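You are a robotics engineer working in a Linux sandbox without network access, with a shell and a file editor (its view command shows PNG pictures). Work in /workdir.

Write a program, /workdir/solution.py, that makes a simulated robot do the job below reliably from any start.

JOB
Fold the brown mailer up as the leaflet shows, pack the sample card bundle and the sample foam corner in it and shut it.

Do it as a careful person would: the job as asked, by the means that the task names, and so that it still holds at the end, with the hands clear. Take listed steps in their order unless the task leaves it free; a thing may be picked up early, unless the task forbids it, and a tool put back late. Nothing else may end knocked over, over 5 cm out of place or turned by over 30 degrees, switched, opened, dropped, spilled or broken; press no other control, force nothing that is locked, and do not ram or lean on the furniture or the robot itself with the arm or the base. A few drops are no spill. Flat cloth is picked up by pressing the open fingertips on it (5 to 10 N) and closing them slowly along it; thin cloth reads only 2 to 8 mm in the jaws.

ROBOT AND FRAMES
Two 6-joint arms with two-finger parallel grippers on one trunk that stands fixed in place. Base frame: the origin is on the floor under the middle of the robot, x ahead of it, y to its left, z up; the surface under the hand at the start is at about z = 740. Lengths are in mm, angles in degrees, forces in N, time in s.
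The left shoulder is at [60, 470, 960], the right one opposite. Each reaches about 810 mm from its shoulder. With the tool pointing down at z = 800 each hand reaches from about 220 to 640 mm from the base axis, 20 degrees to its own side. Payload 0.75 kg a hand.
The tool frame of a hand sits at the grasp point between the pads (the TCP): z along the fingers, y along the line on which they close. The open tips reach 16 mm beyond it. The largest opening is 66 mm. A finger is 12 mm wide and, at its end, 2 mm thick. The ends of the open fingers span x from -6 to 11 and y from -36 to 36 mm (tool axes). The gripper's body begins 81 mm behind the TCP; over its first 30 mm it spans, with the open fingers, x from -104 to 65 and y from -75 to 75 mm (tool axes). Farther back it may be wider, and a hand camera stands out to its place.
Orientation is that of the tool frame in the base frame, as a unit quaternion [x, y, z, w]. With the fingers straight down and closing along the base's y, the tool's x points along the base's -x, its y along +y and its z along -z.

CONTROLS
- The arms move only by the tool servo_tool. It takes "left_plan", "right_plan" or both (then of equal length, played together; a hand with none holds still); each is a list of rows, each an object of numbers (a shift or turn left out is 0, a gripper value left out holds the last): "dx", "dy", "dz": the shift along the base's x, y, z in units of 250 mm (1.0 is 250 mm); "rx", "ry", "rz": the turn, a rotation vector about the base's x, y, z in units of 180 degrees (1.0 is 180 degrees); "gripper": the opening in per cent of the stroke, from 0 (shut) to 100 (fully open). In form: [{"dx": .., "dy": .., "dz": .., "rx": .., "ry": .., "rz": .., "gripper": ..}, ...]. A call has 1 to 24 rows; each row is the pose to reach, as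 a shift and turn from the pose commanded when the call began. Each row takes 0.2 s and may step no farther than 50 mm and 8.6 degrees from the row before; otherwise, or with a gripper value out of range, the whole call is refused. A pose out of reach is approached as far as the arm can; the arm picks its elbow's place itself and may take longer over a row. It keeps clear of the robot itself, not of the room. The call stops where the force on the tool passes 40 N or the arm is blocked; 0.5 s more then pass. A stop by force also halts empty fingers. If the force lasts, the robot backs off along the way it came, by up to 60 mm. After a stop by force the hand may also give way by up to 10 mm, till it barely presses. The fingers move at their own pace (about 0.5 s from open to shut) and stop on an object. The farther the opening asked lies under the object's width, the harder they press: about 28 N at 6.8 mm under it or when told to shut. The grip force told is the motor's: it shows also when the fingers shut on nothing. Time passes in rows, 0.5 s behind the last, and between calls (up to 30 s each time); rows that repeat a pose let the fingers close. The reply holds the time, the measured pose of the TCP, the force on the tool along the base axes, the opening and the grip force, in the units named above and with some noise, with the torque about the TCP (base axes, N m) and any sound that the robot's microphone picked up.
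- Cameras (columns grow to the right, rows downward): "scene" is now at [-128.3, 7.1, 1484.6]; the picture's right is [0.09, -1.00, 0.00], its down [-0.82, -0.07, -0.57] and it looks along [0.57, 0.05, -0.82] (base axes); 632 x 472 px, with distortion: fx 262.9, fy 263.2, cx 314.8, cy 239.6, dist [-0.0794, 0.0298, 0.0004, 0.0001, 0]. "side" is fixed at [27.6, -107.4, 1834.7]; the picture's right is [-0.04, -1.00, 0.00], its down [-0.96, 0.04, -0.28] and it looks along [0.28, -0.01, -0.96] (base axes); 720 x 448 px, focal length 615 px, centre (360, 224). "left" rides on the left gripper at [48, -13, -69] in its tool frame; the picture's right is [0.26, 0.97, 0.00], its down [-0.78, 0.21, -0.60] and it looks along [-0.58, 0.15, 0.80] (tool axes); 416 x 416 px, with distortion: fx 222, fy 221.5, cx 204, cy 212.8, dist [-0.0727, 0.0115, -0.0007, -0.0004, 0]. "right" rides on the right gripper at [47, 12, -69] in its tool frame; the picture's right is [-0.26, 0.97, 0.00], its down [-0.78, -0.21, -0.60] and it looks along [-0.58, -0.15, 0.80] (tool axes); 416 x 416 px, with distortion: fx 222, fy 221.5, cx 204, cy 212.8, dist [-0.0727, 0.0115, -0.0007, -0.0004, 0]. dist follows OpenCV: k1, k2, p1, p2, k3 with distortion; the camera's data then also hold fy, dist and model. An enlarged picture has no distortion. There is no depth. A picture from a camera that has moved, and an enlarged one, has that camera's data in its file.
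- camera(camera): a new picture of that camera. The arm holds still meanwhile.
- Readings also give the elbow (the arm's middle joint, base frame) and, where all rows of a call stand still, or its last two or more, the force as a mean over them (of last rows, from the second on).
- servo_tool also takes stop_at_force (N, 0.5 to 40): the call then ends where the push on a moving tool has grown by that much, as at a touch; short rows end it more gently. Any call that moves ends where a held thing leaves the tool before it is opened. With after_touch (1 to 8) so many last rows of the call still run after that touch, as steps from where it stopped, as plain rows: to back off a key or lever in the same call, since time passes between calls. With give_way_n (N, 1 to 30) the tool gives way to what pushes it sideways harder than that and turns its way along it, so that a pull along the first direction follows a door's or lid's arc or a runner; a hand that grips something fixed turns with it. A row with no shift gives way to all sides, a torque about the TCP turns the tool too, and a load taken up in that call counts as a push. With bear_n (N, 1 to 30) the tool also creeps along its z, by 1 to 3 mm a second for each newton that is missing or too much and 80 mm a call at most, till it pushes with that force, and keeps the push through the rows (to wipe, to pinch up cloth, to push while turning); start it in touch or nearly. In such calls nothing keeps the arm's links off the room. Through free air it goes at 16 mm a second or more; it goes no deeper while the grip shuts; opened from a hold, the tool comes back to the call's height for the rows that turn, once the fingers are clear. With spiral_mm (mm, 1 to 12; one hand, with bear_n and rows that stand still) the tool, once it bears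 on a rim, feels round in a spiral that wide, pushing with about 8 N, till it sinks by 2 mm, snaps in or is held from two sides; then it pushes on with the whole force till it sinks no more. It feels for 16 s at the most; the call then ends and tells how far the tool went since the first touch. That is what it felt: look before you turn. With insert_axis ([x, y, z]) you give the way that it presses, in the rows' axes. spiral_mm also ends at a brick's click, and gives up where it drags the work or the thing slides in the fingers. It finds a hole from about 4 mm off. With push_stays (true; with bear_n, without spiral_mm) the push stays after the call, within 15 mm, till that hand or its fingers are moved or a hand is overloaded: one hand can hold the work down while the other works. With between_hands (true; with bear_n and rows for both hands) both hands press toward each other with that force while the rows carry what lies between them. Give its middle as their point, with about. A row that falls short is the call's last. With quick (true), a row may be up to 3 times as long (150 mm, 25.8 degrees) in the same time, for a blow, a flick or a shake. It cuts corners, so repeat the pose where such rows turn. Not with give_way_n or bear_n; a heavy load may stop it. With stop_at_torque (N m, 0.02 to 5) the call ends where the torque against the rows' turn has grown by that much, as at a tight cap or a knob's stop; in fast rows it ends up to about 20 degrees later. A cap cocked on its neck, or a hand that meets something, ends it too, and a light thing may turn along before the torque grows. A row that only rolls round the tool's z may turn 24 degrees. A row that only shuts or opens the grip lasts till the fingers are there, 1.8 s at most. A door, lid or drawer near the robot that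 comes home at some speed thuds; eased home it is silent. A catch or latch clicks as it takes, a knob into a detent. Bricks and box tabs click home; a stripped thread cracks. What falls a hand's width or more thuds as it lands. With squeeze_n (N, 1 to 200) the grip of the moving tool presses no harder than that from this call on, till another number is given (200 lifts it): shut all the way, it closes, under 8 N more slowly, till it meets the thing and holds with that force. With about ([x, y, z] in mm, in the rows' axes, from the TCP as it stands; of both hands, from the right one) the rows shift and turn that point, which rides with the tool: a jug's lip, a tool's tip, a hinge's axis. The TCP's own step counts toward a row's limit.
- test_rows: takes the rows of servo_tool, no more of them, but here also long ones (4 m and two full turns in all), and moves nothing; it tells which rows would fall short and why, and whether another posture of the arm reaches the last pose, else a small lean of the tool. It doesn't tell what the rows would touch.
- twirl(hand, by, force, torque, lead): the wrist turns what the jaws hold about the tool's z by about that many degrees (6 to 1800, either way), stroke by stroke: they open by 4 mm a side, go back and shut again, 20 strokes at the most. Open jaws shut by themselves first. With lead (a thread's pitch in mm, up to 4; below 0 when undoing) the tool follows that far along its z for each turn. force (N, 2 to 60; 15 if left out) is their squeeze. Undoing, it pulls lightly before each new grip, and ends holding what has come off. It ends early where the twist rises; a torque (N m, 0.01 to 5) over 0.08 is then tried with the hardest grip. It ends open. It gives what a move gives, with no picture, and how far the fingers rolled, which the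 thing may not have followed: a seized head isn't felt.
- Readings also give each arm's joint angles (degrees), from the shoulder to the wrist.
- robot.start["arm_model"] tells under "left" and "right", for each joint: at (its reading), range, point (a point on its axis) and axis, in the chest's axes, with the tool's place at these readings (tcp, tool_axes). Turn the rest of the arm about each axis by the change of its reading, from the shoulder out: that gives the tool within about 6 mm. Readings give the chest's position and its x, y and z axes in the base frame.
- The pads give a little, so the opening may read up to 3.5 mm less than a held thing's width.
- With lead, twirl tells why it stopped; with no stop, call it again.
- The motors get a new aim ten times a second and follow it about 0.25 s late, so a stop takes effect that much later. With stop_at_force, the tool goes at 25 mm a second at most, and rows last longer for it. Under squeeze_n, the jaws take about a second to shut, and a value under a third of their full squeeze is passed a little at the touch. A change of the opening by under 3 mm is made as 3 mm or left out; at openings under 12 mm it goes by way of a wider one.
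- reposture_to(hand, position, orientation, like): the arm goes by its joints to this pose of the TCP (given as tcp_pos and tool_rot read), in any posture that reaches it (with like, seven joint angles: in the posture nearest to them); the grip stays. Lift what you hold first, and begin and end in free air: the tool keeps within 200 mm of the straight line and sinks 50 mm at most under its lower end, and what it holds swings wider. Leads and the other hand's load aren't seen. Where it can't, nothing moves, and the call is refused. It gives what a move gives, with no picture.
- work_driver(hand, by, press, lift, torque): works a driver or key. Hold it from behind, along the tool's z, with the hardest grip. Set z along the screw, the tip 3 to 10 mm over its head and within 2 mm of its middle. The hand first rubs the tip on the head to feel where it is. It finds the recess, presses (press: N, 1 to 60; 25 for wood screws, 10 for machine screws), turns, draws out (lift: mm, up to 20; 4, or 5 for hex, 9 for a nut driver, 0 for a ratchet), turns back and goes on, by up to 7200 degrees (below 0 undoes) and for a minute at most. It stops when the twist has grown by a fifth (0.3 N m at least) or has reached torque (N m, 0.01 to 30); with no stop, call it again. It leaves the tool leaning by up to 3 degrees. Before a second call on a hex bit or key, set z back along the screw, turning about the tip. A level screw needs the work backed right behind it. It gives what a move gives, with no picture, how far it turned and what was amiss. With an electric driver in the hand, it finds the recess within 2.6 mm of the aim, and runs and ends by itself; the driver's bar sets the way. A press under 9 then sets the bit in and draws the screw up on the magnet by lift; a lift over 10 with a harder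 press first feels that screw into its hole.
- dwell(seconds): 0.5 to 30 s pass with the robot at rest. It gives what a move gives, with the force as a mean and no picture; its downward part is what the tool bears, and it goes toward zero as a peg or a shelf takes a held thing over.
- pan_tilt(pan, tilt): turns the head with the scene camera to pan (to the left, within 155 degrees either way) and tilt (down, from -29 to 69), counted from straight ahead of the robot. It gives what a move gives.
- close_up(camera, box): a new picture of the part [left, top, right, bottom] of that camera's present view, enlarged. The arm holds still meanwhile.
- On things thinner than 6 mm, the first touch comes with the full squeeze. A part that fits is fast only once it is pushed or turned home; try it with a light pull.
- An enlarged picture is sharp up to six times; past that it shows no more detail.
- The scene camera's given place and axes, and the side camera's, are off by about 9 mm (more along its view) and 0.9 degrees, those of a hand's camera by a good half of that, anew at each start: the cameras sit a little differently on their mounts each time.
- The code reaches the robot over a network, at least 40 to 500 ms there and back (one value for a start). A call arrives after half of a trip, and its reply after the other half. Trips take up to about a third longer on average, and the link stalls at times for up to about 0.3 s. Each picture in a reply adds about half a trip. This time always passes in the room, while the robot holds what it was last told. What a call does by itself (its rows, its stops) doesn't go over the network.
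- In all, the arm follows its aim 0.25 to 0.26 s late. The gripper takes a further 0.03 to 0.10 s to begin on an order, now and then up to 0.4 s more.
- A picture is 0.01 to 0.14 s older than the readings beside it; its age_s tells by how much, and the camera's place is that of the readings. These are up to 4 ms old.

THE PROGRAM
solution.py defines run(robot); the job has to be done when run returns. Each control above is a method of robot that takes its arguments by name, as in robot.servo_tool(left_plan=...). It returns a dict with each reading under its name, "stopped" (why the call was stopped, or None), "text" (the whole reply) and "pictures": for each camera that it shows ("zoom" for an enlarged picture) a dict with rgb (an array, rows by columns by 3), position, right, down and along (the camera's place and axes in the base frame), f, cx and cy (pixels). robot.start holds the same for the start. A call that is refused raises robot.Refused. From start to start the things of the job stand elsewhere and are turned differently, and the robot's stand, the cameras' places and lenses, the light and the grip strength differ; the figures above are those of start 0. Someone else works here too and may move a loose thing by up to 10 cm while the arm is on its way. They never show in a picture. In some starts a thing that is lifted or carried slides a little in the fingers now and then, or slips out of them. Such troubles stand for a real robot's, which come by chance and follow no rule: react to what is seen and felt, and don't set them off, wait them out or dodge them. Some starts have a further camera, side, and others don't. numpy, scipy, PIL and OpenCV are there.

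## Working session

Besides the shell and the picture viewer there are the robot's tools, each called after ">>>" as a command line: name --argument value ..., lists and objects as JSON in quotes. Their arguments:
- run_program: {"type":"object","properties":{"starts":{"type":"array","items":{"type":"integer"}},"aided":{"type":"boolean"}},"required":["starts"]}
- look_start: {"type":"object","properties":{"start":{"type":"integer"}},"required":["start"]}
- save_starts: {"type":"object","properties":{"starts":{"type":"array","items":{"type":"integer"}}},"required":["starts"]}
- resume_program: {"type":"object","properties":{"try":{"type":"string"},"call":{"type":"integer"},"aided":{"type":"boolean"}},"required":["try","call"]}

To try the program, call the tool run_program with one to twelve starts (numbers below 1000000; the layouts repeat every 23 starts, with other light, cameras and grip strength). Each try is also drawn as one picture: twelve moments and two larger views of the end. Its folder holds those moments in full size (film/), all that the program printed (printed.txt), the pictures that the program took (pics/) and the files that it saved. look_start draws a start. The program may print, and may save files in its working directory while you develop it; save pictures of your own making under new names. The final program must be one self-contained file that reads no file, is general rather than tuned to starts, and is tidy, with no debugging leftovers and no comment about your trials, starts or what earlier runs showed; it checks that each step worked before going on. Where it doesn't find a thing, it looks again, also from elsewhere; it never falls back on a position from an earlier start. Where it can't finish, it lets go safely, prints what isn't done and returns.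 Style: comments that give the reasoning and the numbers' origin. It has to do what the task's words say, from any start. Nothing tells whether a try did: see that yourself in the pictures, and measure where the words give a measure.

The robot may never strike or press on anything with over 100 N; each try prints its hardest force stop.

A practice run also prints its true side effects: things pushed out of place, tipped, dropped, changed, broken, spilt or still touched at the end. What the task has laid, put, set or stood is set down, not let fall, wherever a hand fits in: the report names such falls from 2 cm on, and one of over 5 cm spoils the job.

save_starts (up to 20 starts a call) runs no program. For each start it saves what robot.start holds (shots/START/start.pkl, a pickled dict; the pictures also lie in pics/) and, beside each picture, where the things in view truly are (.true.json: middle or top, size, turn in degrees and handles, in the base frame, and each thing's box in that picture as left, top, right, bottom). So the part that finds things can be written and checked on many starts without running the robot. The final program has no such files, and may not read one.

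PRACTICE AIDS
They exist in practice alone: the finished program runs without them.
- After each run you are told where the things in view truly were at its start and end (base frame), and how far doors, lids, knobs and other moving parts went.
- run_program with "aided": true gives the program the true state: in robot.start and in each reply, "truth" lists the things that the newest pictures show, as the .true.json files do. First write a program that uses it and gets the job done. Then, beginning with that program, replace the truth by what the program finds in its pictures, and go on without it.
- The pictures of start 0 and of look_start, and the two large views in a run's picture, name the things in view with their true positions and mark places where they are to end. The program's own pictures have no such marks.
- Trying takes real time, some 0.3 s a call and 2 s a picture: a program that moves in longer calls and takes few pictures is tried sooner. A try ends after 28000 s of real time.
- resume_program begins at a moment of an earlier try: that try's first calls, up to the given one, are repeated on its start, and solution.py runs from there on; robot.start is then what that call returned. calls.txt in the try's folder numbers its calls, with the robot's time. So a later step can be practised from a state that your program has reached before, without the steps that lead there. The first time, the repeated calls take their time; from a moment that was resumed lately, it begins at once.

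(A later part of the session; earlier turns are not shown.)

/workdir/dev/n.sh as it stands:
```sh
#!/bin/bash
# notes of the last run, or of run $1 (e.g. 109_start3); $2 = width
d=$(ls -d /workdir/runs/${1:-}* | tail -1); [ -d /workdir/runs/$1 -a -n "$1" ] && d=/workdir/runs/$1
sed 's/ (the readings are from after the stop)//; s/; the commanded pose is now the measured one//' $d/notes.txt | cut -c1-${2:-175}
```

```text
truly, parts that move: brown mailer right front ear turns from 90 (shut) to 0 (open) degrees: -0 at the start, -62.7 to 167.9 on the way, 89.5 at the end; brown mailer right wall top turns from 90 (shut) to 0 (open) degrees: 0 at the start, -0.8 to 95 on the way, 94 at the end; brown mailer right outer wall turns from 90 (shut) to 0 (open) degrees: -0 at the start, -0 to 90.5 on the way, 89.6 at the end; brown mailer right inner wall turns from 90 (shut) to 0 (open) degrees: 0 at the start, 0 to 130 on the way, 85.3 at the end; brown mailer front wall turns from 90 (shut) to 0 (open) degrees: 0 at the start, 0 to 157.6 on the way, 89.4 at the end; brown mailer right back ear turns from 90 (shut) to 0 (open) degrees: 0 at the start, 0 to 159.5 on the way, 89.5 at the end; brown mailer left back ear turns from 90 (shut) to 0 (open) degrees: 0 at the start, -2.4 to 155.9 on the way, 89.5 at the end; brown mailer left outer wall turns from 90 (shut) to 0 (open) degrees: -0 at the start, -0.1 to 90.5 on the way, 89.6 at the end
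DONE

start 8: the program ran to its end; ended at 1452 s after 748 calls; force stops 1, the hardest at 40 N; side effects: none; picture: runs/115_start8/film.png
truly, at the start (base frame, mm): brown mailer middle [319.0, -35.0, 741.0], turned -72.0 degrees; sample card bundle middle [301.0, 400.0, 748.0], turned -92.0 degrees; brown mailer inside top [323.0, -34.0, 743.0], turned -72.0 degrees; sample foam corner middle [372.0, -326.0, 748.0], turned -100.0 degrees; brown mailer right wall top middle [368.0, -188.0, 741.0], turned to 0.0 degrees (shut 90.0, open 0.0); brown mailer right inner wall middle [378.0, -220.0, 741.0], turned to 0.0 degrees (shut 90.0, open 0.0); brown mailer right outer wall middle [357.0, -155.0, 741.0], turned to -0.0 degrees (shut 90.0, open 0.0); brown mailer right front ear middle [272.0, -171.0, 741.0], turned to -0.0 degrees (shut 90.0, open 0.0); brown mailer right back ear middle [437.0, -119.0, 741.0], turned to 0.0 degrees (shut 90.0, open 0.0); brown mailer front wall middle [236.0, -62.0, 741.0], turned to 0.0 degrees (shut 90.0, open 0.0); brown mailer right lid wing middle [518.0, -83.0, 741.0], turned to 0.0 degrees (shut 90.0, open 0.0); brown mailer left outer wall middle [281.0, 84.0, 741.0], turned to -0.0 degrees (shut 90.0, open 0.0); brown mailer left wall top middle [271.0, 117.0, 741.0], turned to 0.0 degrees (shut 90.0, open 0.0); brown mailer back wall middle [403.0, -9.0, 741.0], turned to -0.0 degrees (shut 90.0, open 0.0); brown mailer left inner wall middle [260.0, 150.0, 741.0], turned to 0.0 degrees (shut 90.0, open 0.0); brown mailer left front ear middle [202.0, 48.0, 741.0], turned to -0.0 degrees (shut 90.0, open 0.0)
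truly, at the end (base frame, mm): brown mailer middle [351.0, 6.0, 741.0], turned -90.0 degrees; sample card bundle middle [355.0, 47.0, 751.0], turned 88.0 degrees; brown mailer inside top [355.0, 6.0, 743.0], turned -90.0 degrees; sample foam corner middle [345.0, -31.0, 751.0], turned -91.0 degrees; brown mailer left wall top middle [351.0, 96.0, 804.0], turned to 93.9 degrees (shut 90.0, open 0.0); brown mailer right wall top middle [352.0, -84.0, 804.0], turned to 94.0 degrees (shut 90.0, open 0.0); brown mailer left outer wall middle [351.0, 100.0, 773.0], turned to 89.6 degrees (shut 90.0, open 0.0); brown mailer left front ear middle [319.0, 96.0, 772.0], turned to 89.5 degrees (shut 90.0, open 0.0); brown mailer right outer wall middle [352.0, -87.0, 773.0], turned to 89.6 degrees (shut 90.0, open 0.0); brown mailer left inner wall middle [351.0, 93.0, 773.0], turned to 85.4 degrees (shut 90.0, open 0.0); brown mailer right front ear middle [320.0, -84.0, 772.0], turned to 89.5 degrees (shut 90.0, open 0.0); brown mailer left back ear middle [382.0, 97.0, 771.0], turned to 89.5 degrees (shut 90.0, open 0.0); brown mailer left lid wing middle [352.0, 83.0, 780.0], turned to 103.3 degrees (shut 90.0, open 0.0); brown mailer right inner wall middle [352.0, -80.0, 773.0], turned to 85.4 degrees (shut 90.0, open 0.0); brown mailer right lid wing middle [353.0, -74.0, 779.0], turned to 95.5 degrees (shut 90.0, open 0.0); brown mailer right back ear middle [383.0, -84.0, 771.0], turned to 89.5 degrees (shut 90.0, open 0.0)
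truly, parts that move: brown mailer right wall top turns from 90 (shut) to 0 (open) degrees: 0 at the start, -0.6 to 95 on the way, 94 at the end; brown mailer right inner wall turns from 90 (shut) to 0 (open) degrees: 0 at the start, 0 to 129.2 on the way, 85.4 at the end; brown mailer right outer wall turns from 90 (shut) to 0 (open) degrees: -0 at the start, -0 to 90.5 on the way, 89.6 at the end; brown mailer right front ear turns from 90 (shut) to 0 (open) degrees: -0 at the start, -74.5 to 167.9 on the way, 89.5 at the end; brown mailer right back ear turns from 90 (shut) to 0 (open) degrees: 0 at the start, -1.8 to 157.2 on the way, 89.5 at the end; brown mailer front wall turns from 90 (shut) to 0 (open) degrees: 0 at the start, 0 to 160.6 on the way, 89.4 at the end; brown mailer right lid wing turns from 90 (shut) to 0 (open) degrees: 0 at the start, -2.9 to 172 on the way, 95.5 at the end; brown mailer left outer wall turns from 90 (shut) to 0 (open) degrees: -0 at the start, -0.1 to 90.5 on the way, 89.6 at the end
DONE

start 10: the program ran to its end; ended at 1438 s after 836 calls; force stops 2, the hardest at 40 N; side effects: none; picture: runs/115_start10/film.png
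truly, at the start (base frame, mm): brown mailer middle [312.0, -55.0, 741.0], turned -58.0 degrees; sample card bundle middle [401.0, 231.0, 748.0], turned -147.0 degrees; brown mailer inside top [316.0, -53.0, 743.0], turned -58.0 degrees; sample foam corner middle [317.0, -408.0, 748.0], turned -80.0 degrees; brown mailer left back ear middle [326.0, 88.0, 741.0], turned to 0.0 degrees (shut 90.0, open 0.0); brown mailer back wall middle [388.0, -9.0, 741.0], turned to -0.0 degrees (shut 90.0, open 0.0); brown mailer left lid wing middle [406.0, 126.0, 741.0], turned to 0.0 degrees (shut 90.0, open 0.0); brown mailer left outer wall middle [247.0, 51.0, 741.0], turned to -0.0 degrees (shut 90.0, open 0.0); brown mailer left wall top middle [229.0, 81.0, 741.0], turned to 0.0 degrees (shut 90.0, open 0.0); brown mailer lid middle [461.0, 36.0, 741.0], turned to -0.0 degrees (shut 90.0, open 0.0); brown mailer left inner wall middle [211.0, 110.0, 741.0], turned to 0.0 degrees (shut 90.0, open 0.0); brown mailer right front ear middle [299.0, -198.0, 741.0], turned to -0.0 degrees (shut 90.0, open 0.0); brown mailer right outer wall middle [378.0, -161.0, 741.0], turned to -0.0 degrees (shut 90.0, open 0.0); brown mailer right wall top middle [396.0, -191.0, 741.0], turned to 0.0 degrees (shut 90.0, open 0.0); brown mailer left front ear middle [178.0, -3.0, 741.0], turned to -0.0 degrees (shut 90.0, open 0.0); brown mailer front wall middle [238.0, -101.0, 741.0], turned to 0.0 degrees (shut 90.0, open 0.0)
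truly, at the end (base frame, mm): brown mailer middle [342.0, 4.0, 741.0], turned -95.0 degrees; sample card bundle middle [349.0, 43.0, 751.0], turned -97.0 degrees; brown mailer inside top [346.0, 4.0, 743.0], turned -95.0 degrees; sample foam corner middle [331.0, -30.0, 751.0], turned -95.0 degrees; mailer leaflet middle [605.0, -372.0, 873.0], turned -91.0 degrees; brown mailer left wall top middle [349.0, 94.0, 804.0], turned to 93.8 degrees (shut 90.0, open 0.0); brown mailer right wall top middle [335.0, -86.0, 804.0], turned to 94.2 degrees (shut 90.0, open 0.0); brown mailer left front ear middle [318.0, 96.0, 772.0], turned to 89.5 degrees (shut 90.0, open 0.0); brown mailer left outer wall middle [350.0, 97.0, 773.0], turned to 89.6 degrees (shut 90.0, open 0.0); brown mailer right outer wall middle [334.0, -89.0, 773.0], turned to 89.6 degrees (shut 90.0, open 0.0); brown mailer left inner wall middle [349.0, 90.0, 773.0], turned to 85.6 degrees (shut 90.0, open 0.0); brown mailer right front ear middle [303.0, -83.0, 772.0], turned to 89.5 degrees (shut 90.0, open 0.0); brown mailer right back ear middle [365.0, -88.0, 771.0], turned to 89.5 degrees (shut 90.0, open 0.0); brown mailer right inner wall middle [335.0, -82.0, 773.0], turned to 85.2 degrees (shut 90.0, open 0.0); brown mailer left lid wing middle [349.0, 80.0, 780.0], turned to 103.2 degrees (shut 90.0, open 0.0); brown mailer left back ear middle [380.0, 91.0, 771.0], turned to 89.5 degrees (shut 90.0, open 0.0)
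truly, parts that move: brown mailer left back ear turns from 90 (shut) to 0 (open) degrees: 0 at the start, -2.1 to 155.5 on the way, 89.5 at the end; brown mailer back wall turns from 90 (shut) to 0 (open) degrees: -0 at the start, -0.4 to 125.7 on the way, 90.9 at the end; brown mailer left lid wing turns from 90 (shut) to 0 (open) degrees: 0 at the start, -13.9 to 172 on the way, 103.2 at the end; brown mailer left outer wall turns from 90 (shut) to 0 (open) degrees: -0 at the start, -0 to 90.5 on the way, 89.6 at the end; brown mailer left wall top turns from 90 (shut) to 0 (open) degrees: 0 at the start, -0.4 to 95.1 on the way, 93.8 at the end; brown mailer lid turns from 90 (shut) to 0 (open) degrees: -0 at the start, -14.1 to 91.3 on the way, 91.2 at the end; brown mailer left inner wall turns from 90 (shut) to 0 (open) degrees: 0 at the start, 0 to 134.2 on the way, 85.6 at the end; brown mailer right front ear turns from 90 (shut) to 0 (open) degrees: -0 at the start, -21.5 to 169.1 on the way, 89.5 at the end
DONE

start 22: the program ran to its end; ended at 1417 s after 783 calls; force stops 0; side effects: none; picture: runs/115_start22/film.png
truly, at the start (base frame, mm): brown mailer middle [274.0, -75.0, 741.0], turned -64.0 degrees; sample card bundle middle [377.0, 243.0, 748.0], turned 7.0 degrees; brown mailer inside top [277.0, -73.0, 743.0], turned -64.0 degrees; sample foam corner middle [283.0, -391.0, 748.0], turned -101.0 degrees; brown mailer back wall middle [353.0, -36.0, 741.0], turned to -0.0 degrees (shut 90.0, open 0.0); brown mailer left back ear middle [302.0, 66.0, 741.0], turned to 0.0 degrees (shut 90.0, open 0.0); brown mailer left lid wing middle [385.0, 96.0, 741.0], turned to 0.0 degrees (shut 90.0, open 0.0); brown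 mailer lid middle [431.0, 1.0, 741.0], turned to -0.0 degrees (shut 90.0, open 0.0); brown mailer right inner wall middle [358.0, -250.0, 741.0], turned to 0.0 degrees (shut 90.0, open 0.0); mailer leaflet middle [601.0, -377.0, 873.0], turned -88.0 degrees; brown mailer left outer wall middle [219.0, 38.0, 741.0], turned to -0.0 degrees (shut 90.0, open 0.0); brown mailer right wall top middle [343.0, -219.0, 741.0], turned to 0.0 degrees (shut 90.0, open 0.0); brown mailer tuck flap middle [505.0, 37.0, 741.0], turned to -0.0 degrees (shut 90.0, open 0.0); brown mailer left wall top middle [204.0, 69.0, 741.0], turned to 0.0 degrees (shut 90.0, open 0.0); brown mailer right outer wall middle [328.0, -187.0, 741.0], turned to -0.0 degrees (shut 90.0, open 0.0); brown mailer right lid wing middle [477.0, -93.0, 741.0], turned to 0.0 degrees (shut 90.0, open 0.0)
truly, at the end (base frame, mm): brown mailer middle [350.0, 5.0, 741.0], turned -92.0 degrees; sample card bundle middle [352.0, 44.0, 751.0], turned -94.0 degrees; brown mailer inside top [354.0, 5.0, 743.0], turned -92.0 degrees; sample foam corner middle [341.0, -29.0, 751.0], turned -91.0 degrees; mailer leaflet middle [601.0, -377.0, 873.0], turned -88.0 degrees; brown mailer left wall top middle [353.0, 95.0, 804.0], turned to 94.0 degrees (shut 90.0, open 0.0); brown mailer left outer wall middle [353.0, 99.0, 773.0], turned to 89.6 degrees (shut 90.0, open 0.0); brown mailer right wall top middle [348.0, -85.0, 804.0], turned to 94.1 degrees (shut 90.0, open 0.0); brown mailer left inner wall middle [352.0, 92.0, 773.0], turned to 85.4 degrees (shut 90.0, open 0.0); brown mailer left back ear middle [383.0, 95.0, 771.0], turned to 89.5 degrees (shut 90.0, open 0.0); brown mailer left lid wing middle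 [353.0, 82.0, 780.0], turned to 103.2 degrees (shut 90.0, open 0.0); brown mailer right outer wall middle [348.0, -88.0, 773.0], turned to 89.6 degrees (shut 90.0, open 0.0); brown mailer right front ear middle [316.0, -84.0, 772.0], turned to 89.5 degrees (shut 90.0, open 0.0); brown mailer right inner wall middle [348.0, -81.0, 773.0], turned to 85.2 degrees (shut 90.0, open 0.0); brown mailer right back ear middle [378.0, -86.0, 771.0], turned to 89.5 degrees (shut 90.0, open 0.0); brown mailer right lid wing middle [349.0, -75.0, 779.0], turned to 94.9 degrees (shut 90.0, open 0.0)
truly, parts that move: brown mailer back wall turns from 90 (shut) to 0 (open) degrees: -0 at the start, -0.1 to 125.1 on the way, 90.6 at the end; brown mailer left back ear turns from 90 (shut) to 0 (open) degrees: 0 at the start, -1.4 to 159.1 on the way, 89.5 at the end; brown mailer left lid wing turns from 90 (shut) to 0 (open) degrees: 0 at the start, -14 to 172 on the way, 103.2 at the end; brown mailer lid turns from 90 (shut) to 0 (open) degrees: -0 at the start, -15.4 to 91.4 on the way, 91.3 at the end; brown mailer right inner wall turns from 90 (shut) to 0 (open) degrees: 0 at the start, -0.1 to 130.9 on the way, 85.2 at the end; brown mailer left outer wall turns from 90 (shut) to 0 (open) degrees: -0 at the start, -0 to 90.5 on the way, 89.6 at the end; brown mailer right wall top turns from 90 (shut) to 0 (open) degrees: 0 at the start, -0.4 to 95 on the way, 94.1 at the end; brown mailer tuck flap turns from 90 (shut) to 0 (open) degrees: -0 at the start, -0 to 127.9 on the way, 88.3 at the end
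DONE

start 12: the program ran to its end; ended at 1573 s after 787 calls; force stops 0; side effects: none; picture: runs/115_start12/film.png
truly, at the start (base frame, mm): brown mailer middle [387.0, 130.0, 741.0], turned -88.0 degrees; sample card bundle middle [391.0, 453.0, 748.0], turned 55.0 degrees; brown mailer inside top [391.0, 130.0, 743.0], turned -88.0 degrees; sample foam corner middle [531.0, -172.0, 748.0], turned 33.0 degrees; brown mailer right wall top middle [391.0, -30.0, 741.0], turned to 0.0 degrees (shut 90.0, open 0.0); brown mailer right inner wall middle [392.0, -64.0, 741.0], turned to 0.0 degrees (shut 90.0, open 0.0); brown mailer right outer wall middle [391.0, 5.0, 741.0], turned to -0.0 degrees (shut 90.0, open 0.0); brown mailer right front ear middle [304.0, 13.0, 741.0], turned to -0.0 degrees (shut 90.0, open 0.0); brown mailer right back ear middle [477.0, 18.0, 741.0], turned to 0.0 degrees (shut 90.0, open 0.0); brown mailer front wall middle [300.0, 128.0, 741.0], turned to 0.0 degrees (shut 90.0, open 0.0); brown mailer back wall middle [475.0, 132.0, 741.0], turned to -0.0 degrees (shut 90.0, open 0.0); brown mailer left wall top middle [383.0, 290.0, 741.0], turned to 0.0 degrees (shut 90.0, open 0.0); brown mailer left outer wall middle [384.0, 255.0, 741.0], turned to -0.0 degrees (shut 90.0, open 0.0); brown mailer left inner wall middle [382.0, 324.0, 741.0], turned to 0.0 degrees (shut 90.0, open 0.0); brown mailer left front ear middle [298.0, 243.0, 741.0], turned to -0.0 degrees (shut 90.0, open 0.0); brown mailer right lid wing middle [565.0, 30.0, 741.0], turned to 0.0 degrees (shut 90.0, open 0.0)
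truly, at the end (base frame, mm): brown mailer middle [354.0, 11.0, 741.0], turned -87.0 degrees; sample card bundle middle [350.0, 50.0, 751.0], turned -90.0 degrees; brown mailer inside top [358.0, 11.0, 743.0], turned -87.0 degrees; sample foam corner middle [349.0, -24.0, 751.0], turned -87.0 degrees; brown mailer left wall top middle [350.0, 101.0, 804.0], turned to 94.0 degrees (shut 90.0, open 0.0); brown mailer left outer wall middle [350.0, 104.0, 773.0], turned to 89.6 degrees (shut 90.0, open 0.0); brown mailer left front ear middle [318.0, 99.0, 772.0], turned to 89.5 degrees (shut 90.0, open 0.0); brown mailer left inner wall middle [350.0, 97.0, 773.0], turned to 85.4 degrees (shut 90.0, open 0.0); brown mailer right wall top middle [359.0, -80.0, 804.0], turned to 93.8 degrees (shut 90.0, open 0.0); brown mailer left back ear middle [381.0, 102.0, 771.0], turned to 89.5 degrees (shut 90.0, open 0.0); brown mailer left lid wing middle [352.0, 87.0, 780.0], turned to 103.3 degrees (shut 90.0, open 0.0); brown mailer right front ear middle [327.0, -81.0, 772.0], turned to 89.5 degrees (shut 90.0, open 0.0); brown mailer right outer wall middle [359.0, -83.0, 773.0], turned to 89.6 degrees (shut 90.0, open 0.0); brown mailer right inner wall middle [359.0, -76.0, 773.0], turned to 85.5 degrees (shut 90.0, open 0.0); brown mailer right lid wing middle [359.0, -69.0, 779.0], turned to 95.7 degrees (shut 90.0, open 0.0); brown mailer right back ear middle [390.0, -78.0, 771.0], turned to 89.5 degrees (shut 90.0, open 0.0)
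truly, parts that move: brown mailer right wall top turns from 90 (shut) to 0 (open) degrees: 0 at the start, -1 to 95 on the way, 93.8 at the end; brown mailer right inner wall turns from 90 (shut) to 0 (open) degrees: 0 at the start, -0.4 to 131.1 on the way, 85.5 at the end; brown mailer right outer wall turns from 90 (shut) to 0 (open) degrees: -0 at the start, -0.1 to 90.5 on the way, 89.6 at the end; brown mailer right front ear turns from 90 (shut) to 0 (open) degrees: -0 at the start, -77 to 168.6 on the way, 89.5 at the end; brown mailer right back ear turns from 90 (shut) to 0 (open) degrees: 0 at the start, -2.5 to 158.1 on the way, 89.5 at the end; brown mailer front wall turns from 90 (shut) to 0 (open) degrees: 0 at the start, 0 to 161.1 on the way, 89.3 at the end; brown mailer back wall turns from 90 (shut) to 0 (open) degrees: -0 at the start, -0.1 to 127.5 on the way, 90.1 at the end; brown mailer left wall top turns from 90 (shut) to 0 (open) degrees: 0 at the start, -1 to 95 on the way, 94 at the end
DONE

start 15: the program ran to its end; ended at 1456 s after 763 calls; force stops 0; side effects: none; picture: runs/115_start15/film.png
truly, at the start (base frame, mm): brown mailer middle [328.0, -53.0, 741.0], turned -111.0 degrees; sample card bundle middle [323.0, 226.0, 748.0], turned -2.0 degrees; brown mailer inside top [332.0, -55.0, 743.0], turned -111.0 degrees; sample foam corner middle [343.0, -340.0, 748.0], turned 90.0 degrees; brown mailer left outer wall middle [373.0, 63.0, 741.0], turned to -0.0 degrees (shut 90.0, open 0.0); brown mailer right lid wing middle [453.0, -215.0, 741.0], turned to 0.0 degrees (shut 90.0, open 0.0); brown mailer left wall top middle [386.0, 96.0, 741.0], turned to 0.0 degrees (shut 90.0, open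 0.0); brown mailer left front ear middle [289.0, 85.0, 741.0], turned to -0.0 degrees (shut 90.0, open 0.0); brown mailer left inner wall middle [398.0, 128.0, 741.0], turned to 0.0 degrees (shut 90.0, open 0.0); brown mailer left back ear middle [451.0, 22.0, 741.0], turned to 0.0 degrees (shut 90.0, open 0.0); brown mailer right back ear middle [367.0, -192.0, 741.0], turned to 0.0 degrees (shut 90.0, open 0.0); brown mailer front wall middle [246.0, -22.0, 741.0], turned to 0.0 degrees (shut 90.0, open 0.0); mailer leaflet middle [722.0, -416.0, 873.0], turned -92.0 degrees; brown mailer back wall middle [410.0, -85.0, 741.0], turned to -0.0 degrees (shut 90.0, open 0.0); brown mailer right inner wall middle [258.0, -234.0, 741.0], turned to 0.0 degrees (shut 90.0, open 0.0); brown mailer right wall top middle [270.0, -202.0, 741.0], turned to 0.0 degrees (shut 90.0, open 0.0)
truly, at the end (base frame, mm): brown mailer middle [352.0, 7.0, 741.0], turned -92.0 degrees; sample card bundle middle [355.0, 45.0, 751.0], turned -96.0 degrees; brown mailer inside top [356.0, 7.0, 743.0], turned -92.0 degrees; sample foam corner middle [361.0, -28.0, 751.0], turned 178.0 degrees; brown mailer left wall top middle [355.0, 97.0, 804.0], turned to 93.9 degrees (shut 90.0, open 0.0); brown mailer right wall top middle [349.0, -83.0, 804.0], turned to 94.0 degrees (shut 90.0, open 0.0); brown mailer left front ear middle [323.0, 98.0, 772.0], turned to 89.5 degrees (shut 90.0, open 0.0); brown mailer left outer wall middle [355.0, 101.0, 773.0], turned to 89.6 degrees (shut 90.0, open 0.0); brown mailer right outer wall middle [348.0, -86.0, 773.0], turned to 89.6 degrees (shut 90.0, open 0.0); brown mailer left inner wall middle [355.0, 94.0, 773.0], turned to 85.4 degrees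 (shut 90.0, open 0.0); brown mailer right front ear middle [317.0, -82.0, 772.0], turned to 89.5 degrees (shut 90.0, open 0.0); brown mailer left back ear middle [386.0, 96.0, 771.0], turned to 89.5 degrees (shut 90.0, open 0.0); brown mailer right inner wall middle [349.0, -79.0, 773.0], turned to 85.3 degrees (shut 90.0, open 0.0); brown mailer left lid wing middle [355.0, 84.0, 780.0], turned to 103.3 degrees (shut 90.0, open 0.0); brown mailer right back ear middle [379.0, -84.0, 771.0], turned to 89.5 degrees (shut 90.0, open 0.0); brown mailer right lid wing middle [350.0, -73.0, 779.0], turned to 95.6 degrees (shut 90.0, open 0.0)
truly, parts that move: brown mailer left outer wall turns from 90 (shut) to 0 (open) degrees: -0 at the start, -0 to 90.5 on the way, 89.6 at the end; brown mailer right lid wing turns from 90 (shut) to 0 (open) degrees: 0 at the start, -1.2 to 172 on the way, 95.6 at the end; brown mailer left wall top turns from 90 (shut) to 0 (open) degrees: 0 at the start, -0.6 to 95 on the way, 93.9 at the end; brown mailer left front ear turns from 90 (shut) to 0 (open) degrees: -0 at the start, -74.8 to 168.8 on the way, 89.5 at the end; brown mailer left inner wall turns from 90 (shut) to 0 (open) degrees: 0 at the start, 0 to 135 on the way, 85.4 at the end; brown mailer left back ear turns from 90 (shut) to 0 (open) degrees: 0 at the start, -1.6 to 157.3 on the way, 89.5 at the end; brown mailer right back ear turns from 90 (shut) to 0 (open) degrees: 0 at the start, -2.5 to 156.1 on the way, 89.5 at the end; brown mailer front wall turns from 90 (shut) to 0 (open) degrees: 0 at the start, 0 to 160.7 on the way, 89.2 at the end
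DONE

start 18: the program ran to its end; ended at 1397 s after 837 calls; force stops 3, the hardest at 43 N; side effects: none; picture: runs/115_start18/film.png
truly, at the start (base frame, mm): brown mailer middle [326.0, -28.0, 741.0], turned -123.0 degrees; sample card bundle middle [570.0, 274.0, 748.0], turned -39.0 degrees; brown mailer inside top [329.0, -30.0, 743.0], turned -123.0 degrees; sample foam corner middle [451.0, -327.0, 748.0], turned -56.0 degrees; brown mailer right back ear middle [335.0, -172.0, 741.0], turned to 0.0 degrees (shut 90.0, open 0.0); brown mailer right outer wall middle [257.0, -132.0, 741.0], turned to -0.0 degrees (shut 90.0, open 0.0); brown mailer back wall middle [399.0, -77.0, 741.0], turned to -0.0 degrees (shut 90.0, open 0.0); brown mailer right wall top middle [238.0, -162.0, 741.0], turned to 0.0 degrees (shut 90.0, open 0.0); brown mailer right lid wing middle [414.0, -212.0, 741.0], turned to 0.0 degrees (shut 90.0, open 0.0); brown mailer right inner wall middle [219.0, -190.0, 741.0], turned to 0.0 degrees (shut 90.0, open 0.0); brown mailer lid middle [471.0, -124.0, 741.0], turned to -0.0 degrees (shut 90.0, open 0.0); brown mailer right front ear middle [190.0, -76.0, 741.0], turned to -0.0 degrees (shut 90.0, open 0.0); brown mailer front wall middle [253.0, 20.0, 741.0], turned to 0.0 degrees (shut 90.0, open 0.0); brown mailer left back ear middle [462.0, 20.0, 741.0], turned to 0.0 degrees (shut 90.0, open 0.0); brown mailer tuck flap middle [540.0, -170.0, 741.0], turned to -0.0 degrees (shut 90.0, open 0.0); brown mailer left outer wall middle [395.0, 76.0, 741.0], turned to -0.0 degrees (shut 90.0, open 0.0)
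truly, at the end (base frame, mm): brown mailer middle [349.0, 8.0, 741.0], turned -88.0 degrees; sample card bundle middle [347.0, 45.0, 751.0], turned -91.0 degrees; brown mailer inside top [353.0, 8.0, 743.0], turned -88.0 degrees; sample foam corner middle [360.0, -28.0, 751.0], turned -179.0 degrees; brown mailer left wall top middle [346.0, 98.0, 804.0], turned to 93.9 degrees (shut 90.0, open 0.0); brown mailer right wall top middle [352.0, -82.0, 804.0], turned to 93.9 degrees (shut 90.0, open 0.0); brown mailer left outer wall middle [346.0, 101.0, 773.0], turned to 89.6 degrees (shut 90.0, open 0.0); brown mailer left front ear middle [315.0, 97.0, 772.0], turned to 89.5 degrees (shut 90.0, open 0.0); brown mailer left inner wall middle [347.0, 94.0, 773.0], turned to 85.4 degrees (shut 90.0, open 0.0); brown mailer right front ear middle [320.0, -83.0, 772.0], turned to 89.5 degrees (shut 90.0, open 0.0); brown mailer right outer wall middle [352.0, -86.0, 773.0], turned to 89.6 degrees (shut 90.0, open 0.0); brown mailer left back ear middle [377.0, 99.0, 771.0], turned to 89.5 degrees (shut 90.0, open 0.0); brown mailer left lid wing middle [348.0, 85.0, 780.0], turned to 103.3 degrees (shut 90.0, open 0.0); brown mailer right inner wall middle [352.0, -78.0, 773.0], turned to 85.4 degrees (shut 90.0, open 0.0); brown mailer right lid wing middle [353.0, -72.0, 779.0], turned to 93.6 degrees (shut 90.0, open 0.0); brown mailer right back ear middle [383.0, -81.0, 771.0], turned to 89.5 degrees (shut 90.0, open 0.0)
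truly, parts that move: brown mailer right back ear turns from 90 (shut) to 0 (open) degrees: 0 at the start, -1.8 to 156.7 on the way, 89.5 at the end; brown mailer right outer wall turns from 90 (shut) to 0 (open) degrees: -0 at the start, -0.7 to 90.5 on the way, 89.6 at the end; brown mailer back wall turns from 90 (shut) to 0 (open) degrees: -0 at the start, -0.1 to 129 on the way, 91 at the end; brown mailer right wall top turns from 90 (shut) to 0 (open) degrees: 0 at the start, -4.4 to 95.1 on the way, 93.9 at the end; brown mailer right lid wing turns from 90 (shut) to 0 (open) degrees: 0 at the start, -1.5 to 172 on the way, 93.6 at the end; brown mailer right inner wall turns from 90 (shut) to 0 (open) degrees: 0 at the start, 0 to 129.7 on the way, 85.4 at the end; brown mailer lid turns from 90 (shut) to 0 (open) degrees: -0 at the start, -19.7 to 91.4 on the way, 91.4 at the end; brown mailer right front ear turns from 90 (shut) to 0 (open) degrees: -0 at the start, -73.4 to 167.7 on the way, 89.5 at the end
DONE

start 21: the program ran to its end; ended at 1554 s after 776 calls; force stops 0; side effects: none; picture: runs/115_start21/film.png
truly, at the start (base frame, mm): brown mailer middle [279.0, -58.0, 741.0], turned -113.0 degrees; sample card bundle middle [534.0, 138.0, 748.0], turned -76.0 degrees; brown mailer inside top [282.0, -60.0, 743.0], turned -113.0 degrees; sample foam corner middle [305.0, -322.0, 748.0], turned -94.0 degrees; brown mailer left wall top middle [341.0, 89.0, 741.0], turned to 0.0 degrees (shut 90.0, open 0.0); brown mailer left inner wall middle [355.0, 120.0, 741.0], turned to 0.0 degrees (shut 90.0, open 0.0); brown mailer right lid wing middle [398.0, -224.0, 741.0], turned to 0.0 degrees (shut 90.0, open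 0.0); brown mailer left outer wall middle [328.0, 57.0, 741.0], turned to -0.0 degrees (shut 90.0, open 0.0); brown mailer right back ear middle [313.0, -198.0, 741.0], turned to 0.0 degrees (shut 90.0, open 0.0); brown mailer left front ear middle [244.0, 81.0, 741.0], turned to -0.0 degrees (shut 90.0, open 0.0); brown mailer left back ear middle [403.0, 13.0, 741.0], turned to 0.0 degrees (shut 90.0, open 0.0); brown mailer right wall top middle [216.0, -206.0, 741.0], turned to 0.0 degrees (shut 90.0, open 0.0); brown mailer right inner wall middle [203.0, -237.0, 741.0], turned to 0.0 degrees (shut 90.0, open 0.0); brown mailer right outer wall middle [230.0, -173.0, 741.0], turned to -0.0 degrees (shut 90.0, open 0.0); brown mailer lid middle [439.0, -127.0, 741.0], turned to -0.0 degrees (shut 90.0, open 0.0); brown mailer back wall middle [360.0, -93.0, 741.0], turned to -0.0 degrees (shut 90.0, open 0.0)
truly, at the end (base frame, mm): brown mailer middle [354.0, 12.0, 741.0], turned -91.0 degrees; sample card bundle middle [355.0, 50.0, 751.0], turned -93.0 degrees; brown mailer inside top [358.0, 12.0, 743.0], turned -91.0 degrees; sample foam corner middle [347.0, -23.0, 751.0], turned -91.0 degrees; brown mailer left wall top middle [356.0, 102.0, 804.0], turned to 94.0 degrees (shut 90.0, open 0.0); brown mailer left front ear middle [324.0, 103.0, 772.0], turned to 89.5 degrees (shut 90.0, open 0.0); brown mailer left outer wall middle [356.0, 106.0, 773.0], turned to 89.6 degrees (shut 90.0, open 0.0); brown mailer right wall top middle [352.0, -78.0, 804.0], turned to 94.0 degrees (shut 90.0, open 0.0); brown mailer left inner wall middle [356.0, 99.0, 773.0], turned to 85.4 degrees (shut 90.0, open 0.0); brown mailer left back ear middle [387.0, 102.0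, 771.0], turned to 89.5 degrees (shut 90.0, open 0.0); brown mailer left lid wing middle [356.0, 89.0, 780.0], turned to 103.2 degrees (shut 90.0, open 0.0); brown mailer right outer wall middle [352.0, -81.0, 773.0], turned to 89.6 degrees (shut 90.0, open 0.0); brown mailer right front ear middle [320.0, -77.0, 772.0], turned to 89.5 degrees (shut 90.0, open 0.0); brown mailer right inner wall middle [352.0, -74.0, 773.0], turned to 85.3 degrees (shut 90.0, open 0.0); mailer leaflet middle [667.0, -366.0, 873.0], turned -88.0 degrees; brown mailer right back ear middle [383.0, -79.0, 771.0], turned to 89.5 degrees (shut 90.0, open 0.0)
truly, parts that move: brown mailer left wall top turns from 90 (shut) to 0 (open) degrees: 0 at the start, -0.4 to 95 on the way, 94 at the end; brown mailer left inner wall turns from 90 (shut) to 0 (open) degrees: 0 at the start, 0 to 134.6 on the way, 85.4 at the end; brown mailer right lid wing turns from 90 (shut) to 0 (open) degrees: 0 at the start, -2 to 172 on the way, 95.8 at the end; brown mailer left outer wall turns from 90 (shut) to 0 (open) degrees: -0 at the start, -0 to 90.5 on the way, 89.6 at the end; brown mailer right back ear turns from 90 (shut) to 0 (open) degrees: 0 at the start, -2.3 to 156.3 on the way, 89.5 at the end; brown mailer left front ear turns from 90 (shut) to 0 (open) degrees: -0 at the start, -76 to 171 on the way, 89.5 at the end; brown mailer left back ear turns from 90 (shut) to 0 (open) degrees: 0 at the start, -1.6 to 155.5 on the way, 89.5 at the end; brown mailer right wall top turns from 90 (shut) to 0 (open) degrees: 0 at the start, -0.6 to 95 on the way, 94 at the end
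DONE

start 13: the program ran to its end; ended at 1373 s after 836 calls; force stops 2, the hardest at 42 N; side effects: none; picture: runs/115_start13/film.png
truly, at the start (base frame, mm): brown mailer middle [253.0, -77.0, 741.0], turned -82.0 degrees; sample card bundle middle [281.0, 252.0, 748.0], turned 71.0 degrees; brown mailer inside top [257.0, -77.0, 743.0], turned -82.0 degrees; sample foam corner middle [360.0, -388.0, 748.0], turned -158.0 degrees; brown mailer left back ear middle [324.0, 49.0, 741.0], turned to 0.0 degrees (shut 90.0, open 0.0); brown mailer right back ear middle [355.0, -179.0, 741.0], turned to 0.0 degrees (shut 90.0, open 0.0); brown mailer left lid wing middle [412.0, 51.0, 741.0], turned to 0.0 degrees (shut 90.0, open 0.0); brown mailer right wall top middle [275.0, -235.0, 741.0], turned to 0.0 degrees (shut 90.0, open 0.0); brown mailer right outer wall middle [270.0, -201.0, 741.0], turned to -0.0 degrees (shut 90.0, open 0.0); brown mailer right inner wall middle [279.0, -269.0, 741.0], turned to 0.0 degrees (shut 90.0, open 0.0); brown mailer right lid wing middle [441.0, -158.0, 741.0], turned to 0.0 degrees (shut 90.0, open 0.0); brown mailer left wall top middle [232.0, 81.0, 741.0], turned to 0.0 degrees (shut 90.0, open 0.0); brown mailer left outer wall middle [236.0, 47.0, 741.0], turned to -0.0 degrees (shut 90.0, open 0.0); brown mailer left inner wall middle [227.0, 115.0, 741.0], turned to 0.0 degrees (shut 90.0, open 0.0); brown mailer back wall middle [341.0, -65.0, 741.0], turned to -0.0 degrees (shut 90.0, open 0.0); brown mailer lid middle [426.0, -54.0, 741.0], turned to -0.0 degrees (shut 90.0, open 0.0)
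truly, at the end (base frame, mm): brown mailer middle [352.0, 5.0, 741.0], turned -91.0 degrees; sample card bundle middle [351.0, 43.0, 751.0], turned -92.0 degrees; brown mailer inside top [356.0, 5.0, 743.0], turned -91.0 degrees; sample foam corner middle [345.0, -30.0, 751.0], turned -91.0 degrees; mailer leaflet middle [592.0, -402.0, 873.0], turned -89.0 degrees; brown mailer left wall top middle [353.0, 95.0, 804.0], turned to 94.0 degrees (shut 90.0, open 0.0); brown mailer right wall top middle [351.0, -86.0, 804.0], turned to 94.0 degrees (shut 90.0, open 0.0); brown mailer left outer wall middle [353.0, 98.0, 773.0], turned to 89.6 degrees (shut 90.0, open 0.0); brown mailer left front ear middle [321.0, 95.0, 772.0], turned to 89.5 degrees (shut 90.0, open 0.0); brown mailer left inner wall middle [353.0, 91.0, 773.0], turned to 85.3 degrees (shut 90.0, open 0.0); brown mailer right outer wall middle [350.0, -89.0, 773.0], turned to 89.6 degrees (shut 90.0, open 0.0); brown mailer left back ear middle [384.0, 94.0, 771.0], turned to 89.5 degrees (shut 90.0, open 0.0); brown mailer right front ear middle [319.0, -85.0, 772.0], turned to 89.5 degrees (shut 90.0, open 0.0); brown mailer left lid wing middle [354.0, 81.0, 780.0], turned to 103.2 degrees (shut 90.0, open 0.0); brown mailer right inner wall middle [351.0, -82.0, 773.0], turned to 85.3 degrees (shut 90.0, open 0.0); brown mailer right lid wing middle [352.0, -76.0, 779.0], turned to 93.4 degrees (shut 90.0, open 0.0)
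truly, parts that move: brown mailer left back ear turns from 90 (shut) to 0 (open) degrees: 0 at the start, -3 to 155.7 on the way, 89.5 at the end; brown mailer right back ear turns from 90 (shut) to 0 (open) degrees: 0 at the start, -3.4 to 156.8 on the way, 89.5 at the end; brown mailer left lid wing turns from 90 (shut) to 0 (open) degrees: 0 at the start, -13.4 to 172 on the way, 103.2 at the end; brown mailer right wall top turns from 90 (shut) to 0 (open) degrees: 0 at the start, -21.4 to 95.1 on the way, 94 at the end; brown mailer right outer wall turns from 90 (shut) to 0 (open) degrees: -0 at the start, -0.1 to 90.5 on the way, 89.6 at the end; brown mailer right inner wall turns from 90 (shut) to 0 (open) degrees: 0 at the start, 0 to 131.9 on the way, 85.3 at the end; brown mailer right lid wing turns from 90 (shut) to 0 (open) degrees: 0 at the start, -1.6 to 172 on the way, 93.4 at the end; brown mailer left wall top turns from 90 (shut) to 0 (open) degrees: 0 at the start, -0.9 to 95 on the way, 94 at the end
DONE

start 16: the program ran to its end; ended at 1353 s after 811 calls; force stops 0; side effects: none; picture: runs/115_start16/film.png
truly, at the start (base frame, mm): brown mailer middle [325.0, -21.0, 741.0], turned -80.0 degrees; sample card bundle middle [371.0, 244.0, 748.0], turned -78.0 degrees; brown mailer inside top [329.0, -20.0, 743.0], turned -80.0 degrees; sample foam corner middle [410.0, -340.0, 748.0], turned -62.0 degrees; brown mailer right wall top middle [354.0, -178.0, 741.0], turned to 0.0 degrees (shut 90.0, open 0.0); brown mailer right inner wall middle [360.0, -212.0, 741.0], turned to 0.0 degrees (shut 90.0, open 0.0); brown mailer right outer wall middle [348.0, -144.0, 741.0], turned to -0.0 degrees (shut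 90.0, open 0.0); brown mailer right back ear middle [431.0, -118.0, 741.0], turned to 0.0 degrees (shut 90.0, open 0.0); brown mailer right front ear middle [261.0, -150.0, 741.0], turned to -0.0 degrees (shut 90.0, open 0.0); brown mailer right lid wing middle [516.0, -93.0, 741.0], turned to 0.0 degrees (shut 90.0, open 0.0); brown mailer back wall middle [412.0, -5.0, 741.0], turned to -0.0 degrees (shut 90.0, open 0.0); brown mailer front wall middle [239.0, -37.0, 741.0], turned to 0.0 degrees (shut 90.0, open 0.0); brown mailer left outer wall middle [303.0, 102.0, 741.0], turned to -0.0 degrees (shut 90.0, open 0.0); brown mailer left wall top middle [296.0, 136.0, 741.0], turned to 0.0 degrees (shut 90.0, open 0.0); brown mailer left inner wall middle [290.0, 170.0, 741.0], turned to 0.0 degrees (shut 90.0, open 0.0); brown mailer left back ear middle [390.0, 108.0, 741.0], turned to 0.0 degrees (shut 90.0, open 0.0)
truly, at the end (base frame, mm): brown mailer middle [340.0, 0.0, 741.0], turned -88.0 degrees; sample card bundle middle [340.0, 41.0, 751.0], turned -90.0 degrees; brown mailer inside top [344.0, 0.0, 743.0], turned -88.0 degrees; sample foam corner middle [350.0, -33.0, 751.0], turned -178.0 degrees; brown mailer left wall top middle [337.0, 90.0, 804.0], turned to 93.8 degrees (shut 90.0, open 0.0); brown mailer right wall top middle [343.0, -90.0, 804.0], turned to 93.8 degrees (shut 90.0, open 0.0); brown mailer left outer wall middle [336.0, 93.0, 773.0], turned to 89.6 degrees (shut 90.0, open 0.0); brown mailer right outer wall middle [344.0, -94.0, 773.0], turned to 89.6 degrees (shut 90.0, open 0.0); brown mailer right front ear middle [312.0, -92.0, 772.0], turned to 89.5 degrees (shut 90.0, open 0.0); brown mailer left front ear middle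 [305.0, 89.0, 772.0], turned to 89.5 degrees (shut 90.0, open 0.0); brown mailer left inner wall middle [337.0, 86.0, 773.0], turned to 85.5 degrees (shut 90.0, open 0.0); brown mailer right inner wall middle [343.0, -87.0, 773.0], turned to 85.5 degrees (shut 90.0, open 0.0); brown mailer left back ear middle [367.0, 91.0, 771.0], turned to 89.5 degrees (shut 90.0, open 0.0); brown mailer right lid wing middle [344.0, -81.0, 779.0], turned to 93.8 degrees (shut 90.0, open 0.0); brown mailer right back ear middle [374.0, -89.0, 771.0], turned to 89.5 degrees (shut 90.0, open 0.0); brown mailer left lid wing middle [338.0, 76.0, 780.0], turned to 103.2 degrees (shut 90.0, open 0.0)
truly, parts that move: brown mailer right wall top turns from 90 (shut) to 0 (open) degrees: 0 at the start, -1.5 to 95 on the way, 93.8 at the end; brown mailer right inner wall turns from 90 (shut) to 0 (open) degrees: 0 at the start, -0.7 to 130.1 on the way, 85.5 at the end; brown mailer right outer wall turns from 90 (shut) to 0 (open) degrees: -0 at the start, -0 to 90.5 on the way, 89.6 at the end; brown mailer right back ear turns from 90 (shut) to 0 (open) degrees: 0 at the start, -5 to 155.7 on the way, 89.5 at the end; brown mailer right front ear turns from 90 (shut) to 0 (open) degrees: -0 at the start, -72.7 to 168.2 on the way, 89.5 at the end; brown mailer right lid wing turns from 90 (shut) to 0 (open) degrees: 0 at the start, -1.5 to 172 on the way, 93.8 at the end; brown mailer back wall turns from 90 (shut) to 0 (open) degrees: -0 at the start, -0.7 to 125.4 on the way, 90 at the end; brown mailer front wall turns from 90 (shut) to 0 (open) degrees: 0 at the start, 0 to 160.5 on the way, 89.3 at the end
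DONE
```

```bash
cd /workdir; cp -r src /tmp/src_115; for s in 0 3 4 8 10 22 12 15 18 21 13 16; do echo "== $s"; dev/n.sh 115_start$s 170 | grep -E "STOP.*(limit|block)|TROUBLE|PUSH|SHORT|confirm|misfits|flush|FAILED|park" | cut -c1-100 | tr '\n' ';' | sed 's/  */ /g; s/the force on the tool passed its limit at//g; s/stopped in row//g'; echo; done; dev/n.sh 115_start3 200 | awk '/CK packed/{f=1} f'
```

```text
== 0
 park card bundle 10 [370. 400. 0.] 0.28;STOP 432  2 (left hand):  40 N; misfits 0.05 186.4 98.94 65.16; misfits 4.07 88.14 37.61 35.96;STOP 575  4 (left hand):  44 N; flush? 0.94;
== 3
 park card bundle 10 [410. 440. 0.] 0.28;STOP 421  2 (left hand):  40 N; misfits 0.0 181.83 130.76 160.66; misfits 19.91 89.21 39.86 37.92; flush? 0.95;
== 4
 park card bundle 10 [450. 440. 0.] 0.28; park foam corner 8 [ 330. -320. 0.] -0.3; misfits 0.22 151.2 64.4 80.41; misfits 0.0 85.61 38.39 36.62; flush? 0.96;
== 8
 park card bundle 10 [370. 440. 0.] 0.28;STOP 106  8 (left hand):  40 N; misfits 0.0 186.67 44.42 184.78; misfits 7.22 95.36 42.12 39.69; flush? 0.95;
== 10
 park card bundle 10 [370. 400. 0.] 0.28;STOP 274  7 (right hand):  40 N; PUSH LOST row 7 (right hand):  40 N; misfits 113.91 50.65 0.07 3.88;STOP 500  2 (left hand):  40 N; misfits 0.0 63.87 41.72 40.12; misfits 5.89 106.8 46.43 44.87; flush? 0.94;
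== 22
 park card bundle 10 [370. 440. 0.] 0.28; misfits 0.09 135.42 39.94 38.08; misfits 0.0 95.75 41.96 40.08; park foam corner 2.74 [ 370. -400. 0.] -0.3; flush? 0.94;
== 12
 park foam corner 10 [ 410. -360. 0.] 0.28; misfits 0.0 125.35 50.31 49.27; misfits 0.0 87.54 35.81 36.22; flush? 0.96;
== 15
 park card bundle 10 [370. 400. 0.] 0.28; park card bundle 10 [370. 400. 0.] 0.28; misfits 0.1 122.92 156.31 38.07; misfits 5.13 87.94 39.02 38.36; flush? 0.94;
== 18
 park card bundle 10 [530. 400. 0.] 0.28;STOP 124  9 (left hand):  40 N;STOP 222  2 (left hand):  43 N;STOP 256  2 (left hand):  42 N; misfits 0.04 184.39 147.48 167.12; misfits 6.49 91.82 35.36 37.52; park foam corner 10 [ 410. -360. 0.] 0.28; flush? 0.94;
== 21
 park card bundle 10 [410. 400. 0.] 0.28; park foam corner 8 [ 330. -360. 0.] -0.3; misfits 0.0 109.35 40.4 38.13; misfits 0.0 93.12 40.87 39.01; flush? 0.93;
== 13
 park card bundle 10 [370. 400. 0.] 0.28;STOP 429  1 (left hand):  42 N; misfits 90.15 54.94 0.14 2.48; misfits 112.4 3.68 3.63 2.47;STOP 504  2 (left hand):  40 N; misfits 0.0 124.97 39.5 37.81; misfits 9.1 94.67 39.47 37.69; flush? 0.95;
== 16
 park card bundle 10 [370. 440. 0.] 0.28; misfits 0.0 199.18 145.83 189.94; misfits 14.74 101.42 44.81 43.96; park foam corner 10 [ 410. -360. 0.] 0.28; flush? 0.94;
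CK packed 622
#623 look 348 17 -90 (-3 +1 +0 t0)  
    lid -4 5 0 0
    true flap=0 lw=-2 lid=-2 rw=-1
  wing gripped l[-75,-20,62] w0 F[3,3,24] r[105,61,119] w2 F[2,-3,0] | li=85 lt=95 [351,16,-89,0] 
  wing turned l[-75,-20,62] w0 F[2,2,25] r[75,34,120] w2 F[4,-1,2] | flap=0 li=85 lt=95 lid=0 rw=110 [350,16,-90,0] 
  85 l[-75,-20,62] w0 F[1,1,26] r[86,51,107] w55 F[2,-1,1] | li=85 lt=95 ri=86 rw=92 [350,16,-90,0] 
  132 l[-75,-20,62] w0 F[2,1,25] r[57,53,107] w48 F[2,-2,2] | li=85 lt=95 ri=86 rw=135 [350,16,-90,0] 
  pinched l[-75,-19,63] w0 F[0,1,27] r[51,59,109] w6 F[5,-4,3] | li=85 lt=95 ri=86 rw=172 [352,17,-89,0] 
#657 look 349 19 -89 (-3 +1 +0 t0)  
    lid -4 5 0 95
    true flap=0 lw=-2 lid=-4 rw=95
  wing gripped l[-108,60,119] w2 F[-1,-3,0] r[75,-20,63] w0 F[-3,2,24] | ri=85 rt=95 [352,17,-89,1] 
  wing turned l[-70,30,118] w2 F[-1,-2,0] r[75,-19,63] w0 F[-6,4,22] | li=85 lw=110 ri=85 rt=95 [352,17,-89,0] 
  85 l[-87,50,108] w55 F[-2,-2,2] r[75,-20,63] w0 F[-2,2,25] | li=85 lw=84 ri=85 rt=95 [352,17,-89,0] 
  132 l[-56,52,107] w48 F[-2,-2,2] r[75,-20,63] w0 F[-2,2,24] | li=85 lw=132 ri=85 rt=95 [352,17,-89,0] 
  pinched l[-49,56,108] w6 F[-4,-3,1] r[76,-20,63] w0 F[-1,2,24] | li=85 lw=172 ri=85 rt=95 [352,16,-89,0] 
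  75 l[-49,54,106] w7 F[-1,-1,11] | flap=81 li=85 lw=172 lid=7 rt=94 [354,15,-89,2] 
  118 l[-49,54,106] w6 F[0,1,11] r[16,16,155] w0 F[-2,1,2] | flap=122 li=85 lw=172 lid=1 ri=85 rt=94 [354,15,-89,0] 
#714 look 357 13 -91 (-3 +1 -1 t0)  
    lid 0 60 102 95
    true flap=63 lw=104 lid=-1 rw=95
CK wings 717
    drag (-75, -24, 65) (75, -24, 65)
#727 look 336 8 -90 (-3 +2 -0 t0)  
  0/104 l[-87,-10,67] w0 F[1,3,21] r[14,37,161] w49 F[4,-3,3] | flap=105 li=85 rt=94 [338,7,-90,0] 
  22/113 l[-87,-10,67] w0 F[2,3,20] r[14,7,139] w42 F[-1,-1,3] | flap=115 li=85 lid=24 rt=94 [338,7,-90,0] 
  50/118 l[-87,-10,67] w0 F[2,3,20] r[15,-13,102] w49 F[9,-7,10] | flap=115 li=85 lid=53 ri=85 rt=94 [339,7,-90,0] 
  67/112 l[-87,-10,67] w0 F[3,2,20] r[14,-23,82] w48 F[-1,-3,6] | flap=111 li=85 lid=72 ri=85 rt=94 [339,7,-90,0] 
  80 l[-87,-10,67] w0 F[3,2,21] r[19,-30,74] w56 F[0,0,4] | flap=94 li=85 lid=85 rt=94 [339,7,-90,0] 
  90 l[-87,-10,67] w0 F[3,4,19] r[20,-34,67] w66 F[0,3,20] | flap=88 li=85 lid=91 rt=94 [339,7,-90,0] 
  left l[-146,-10,96] w0 F[1,1,-2] r[20,-33,68] w66 F[1,3,20] | flap=88 li=86 lid=91 ri=85 rt=94 [339,7,-90,0] 
#759 look 331 6 -91 (-3 +2 -0 t0)  
    lid 86 90 102 95
    true lw=103 rw=95
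    flush? 0.95
CK shut 762
```

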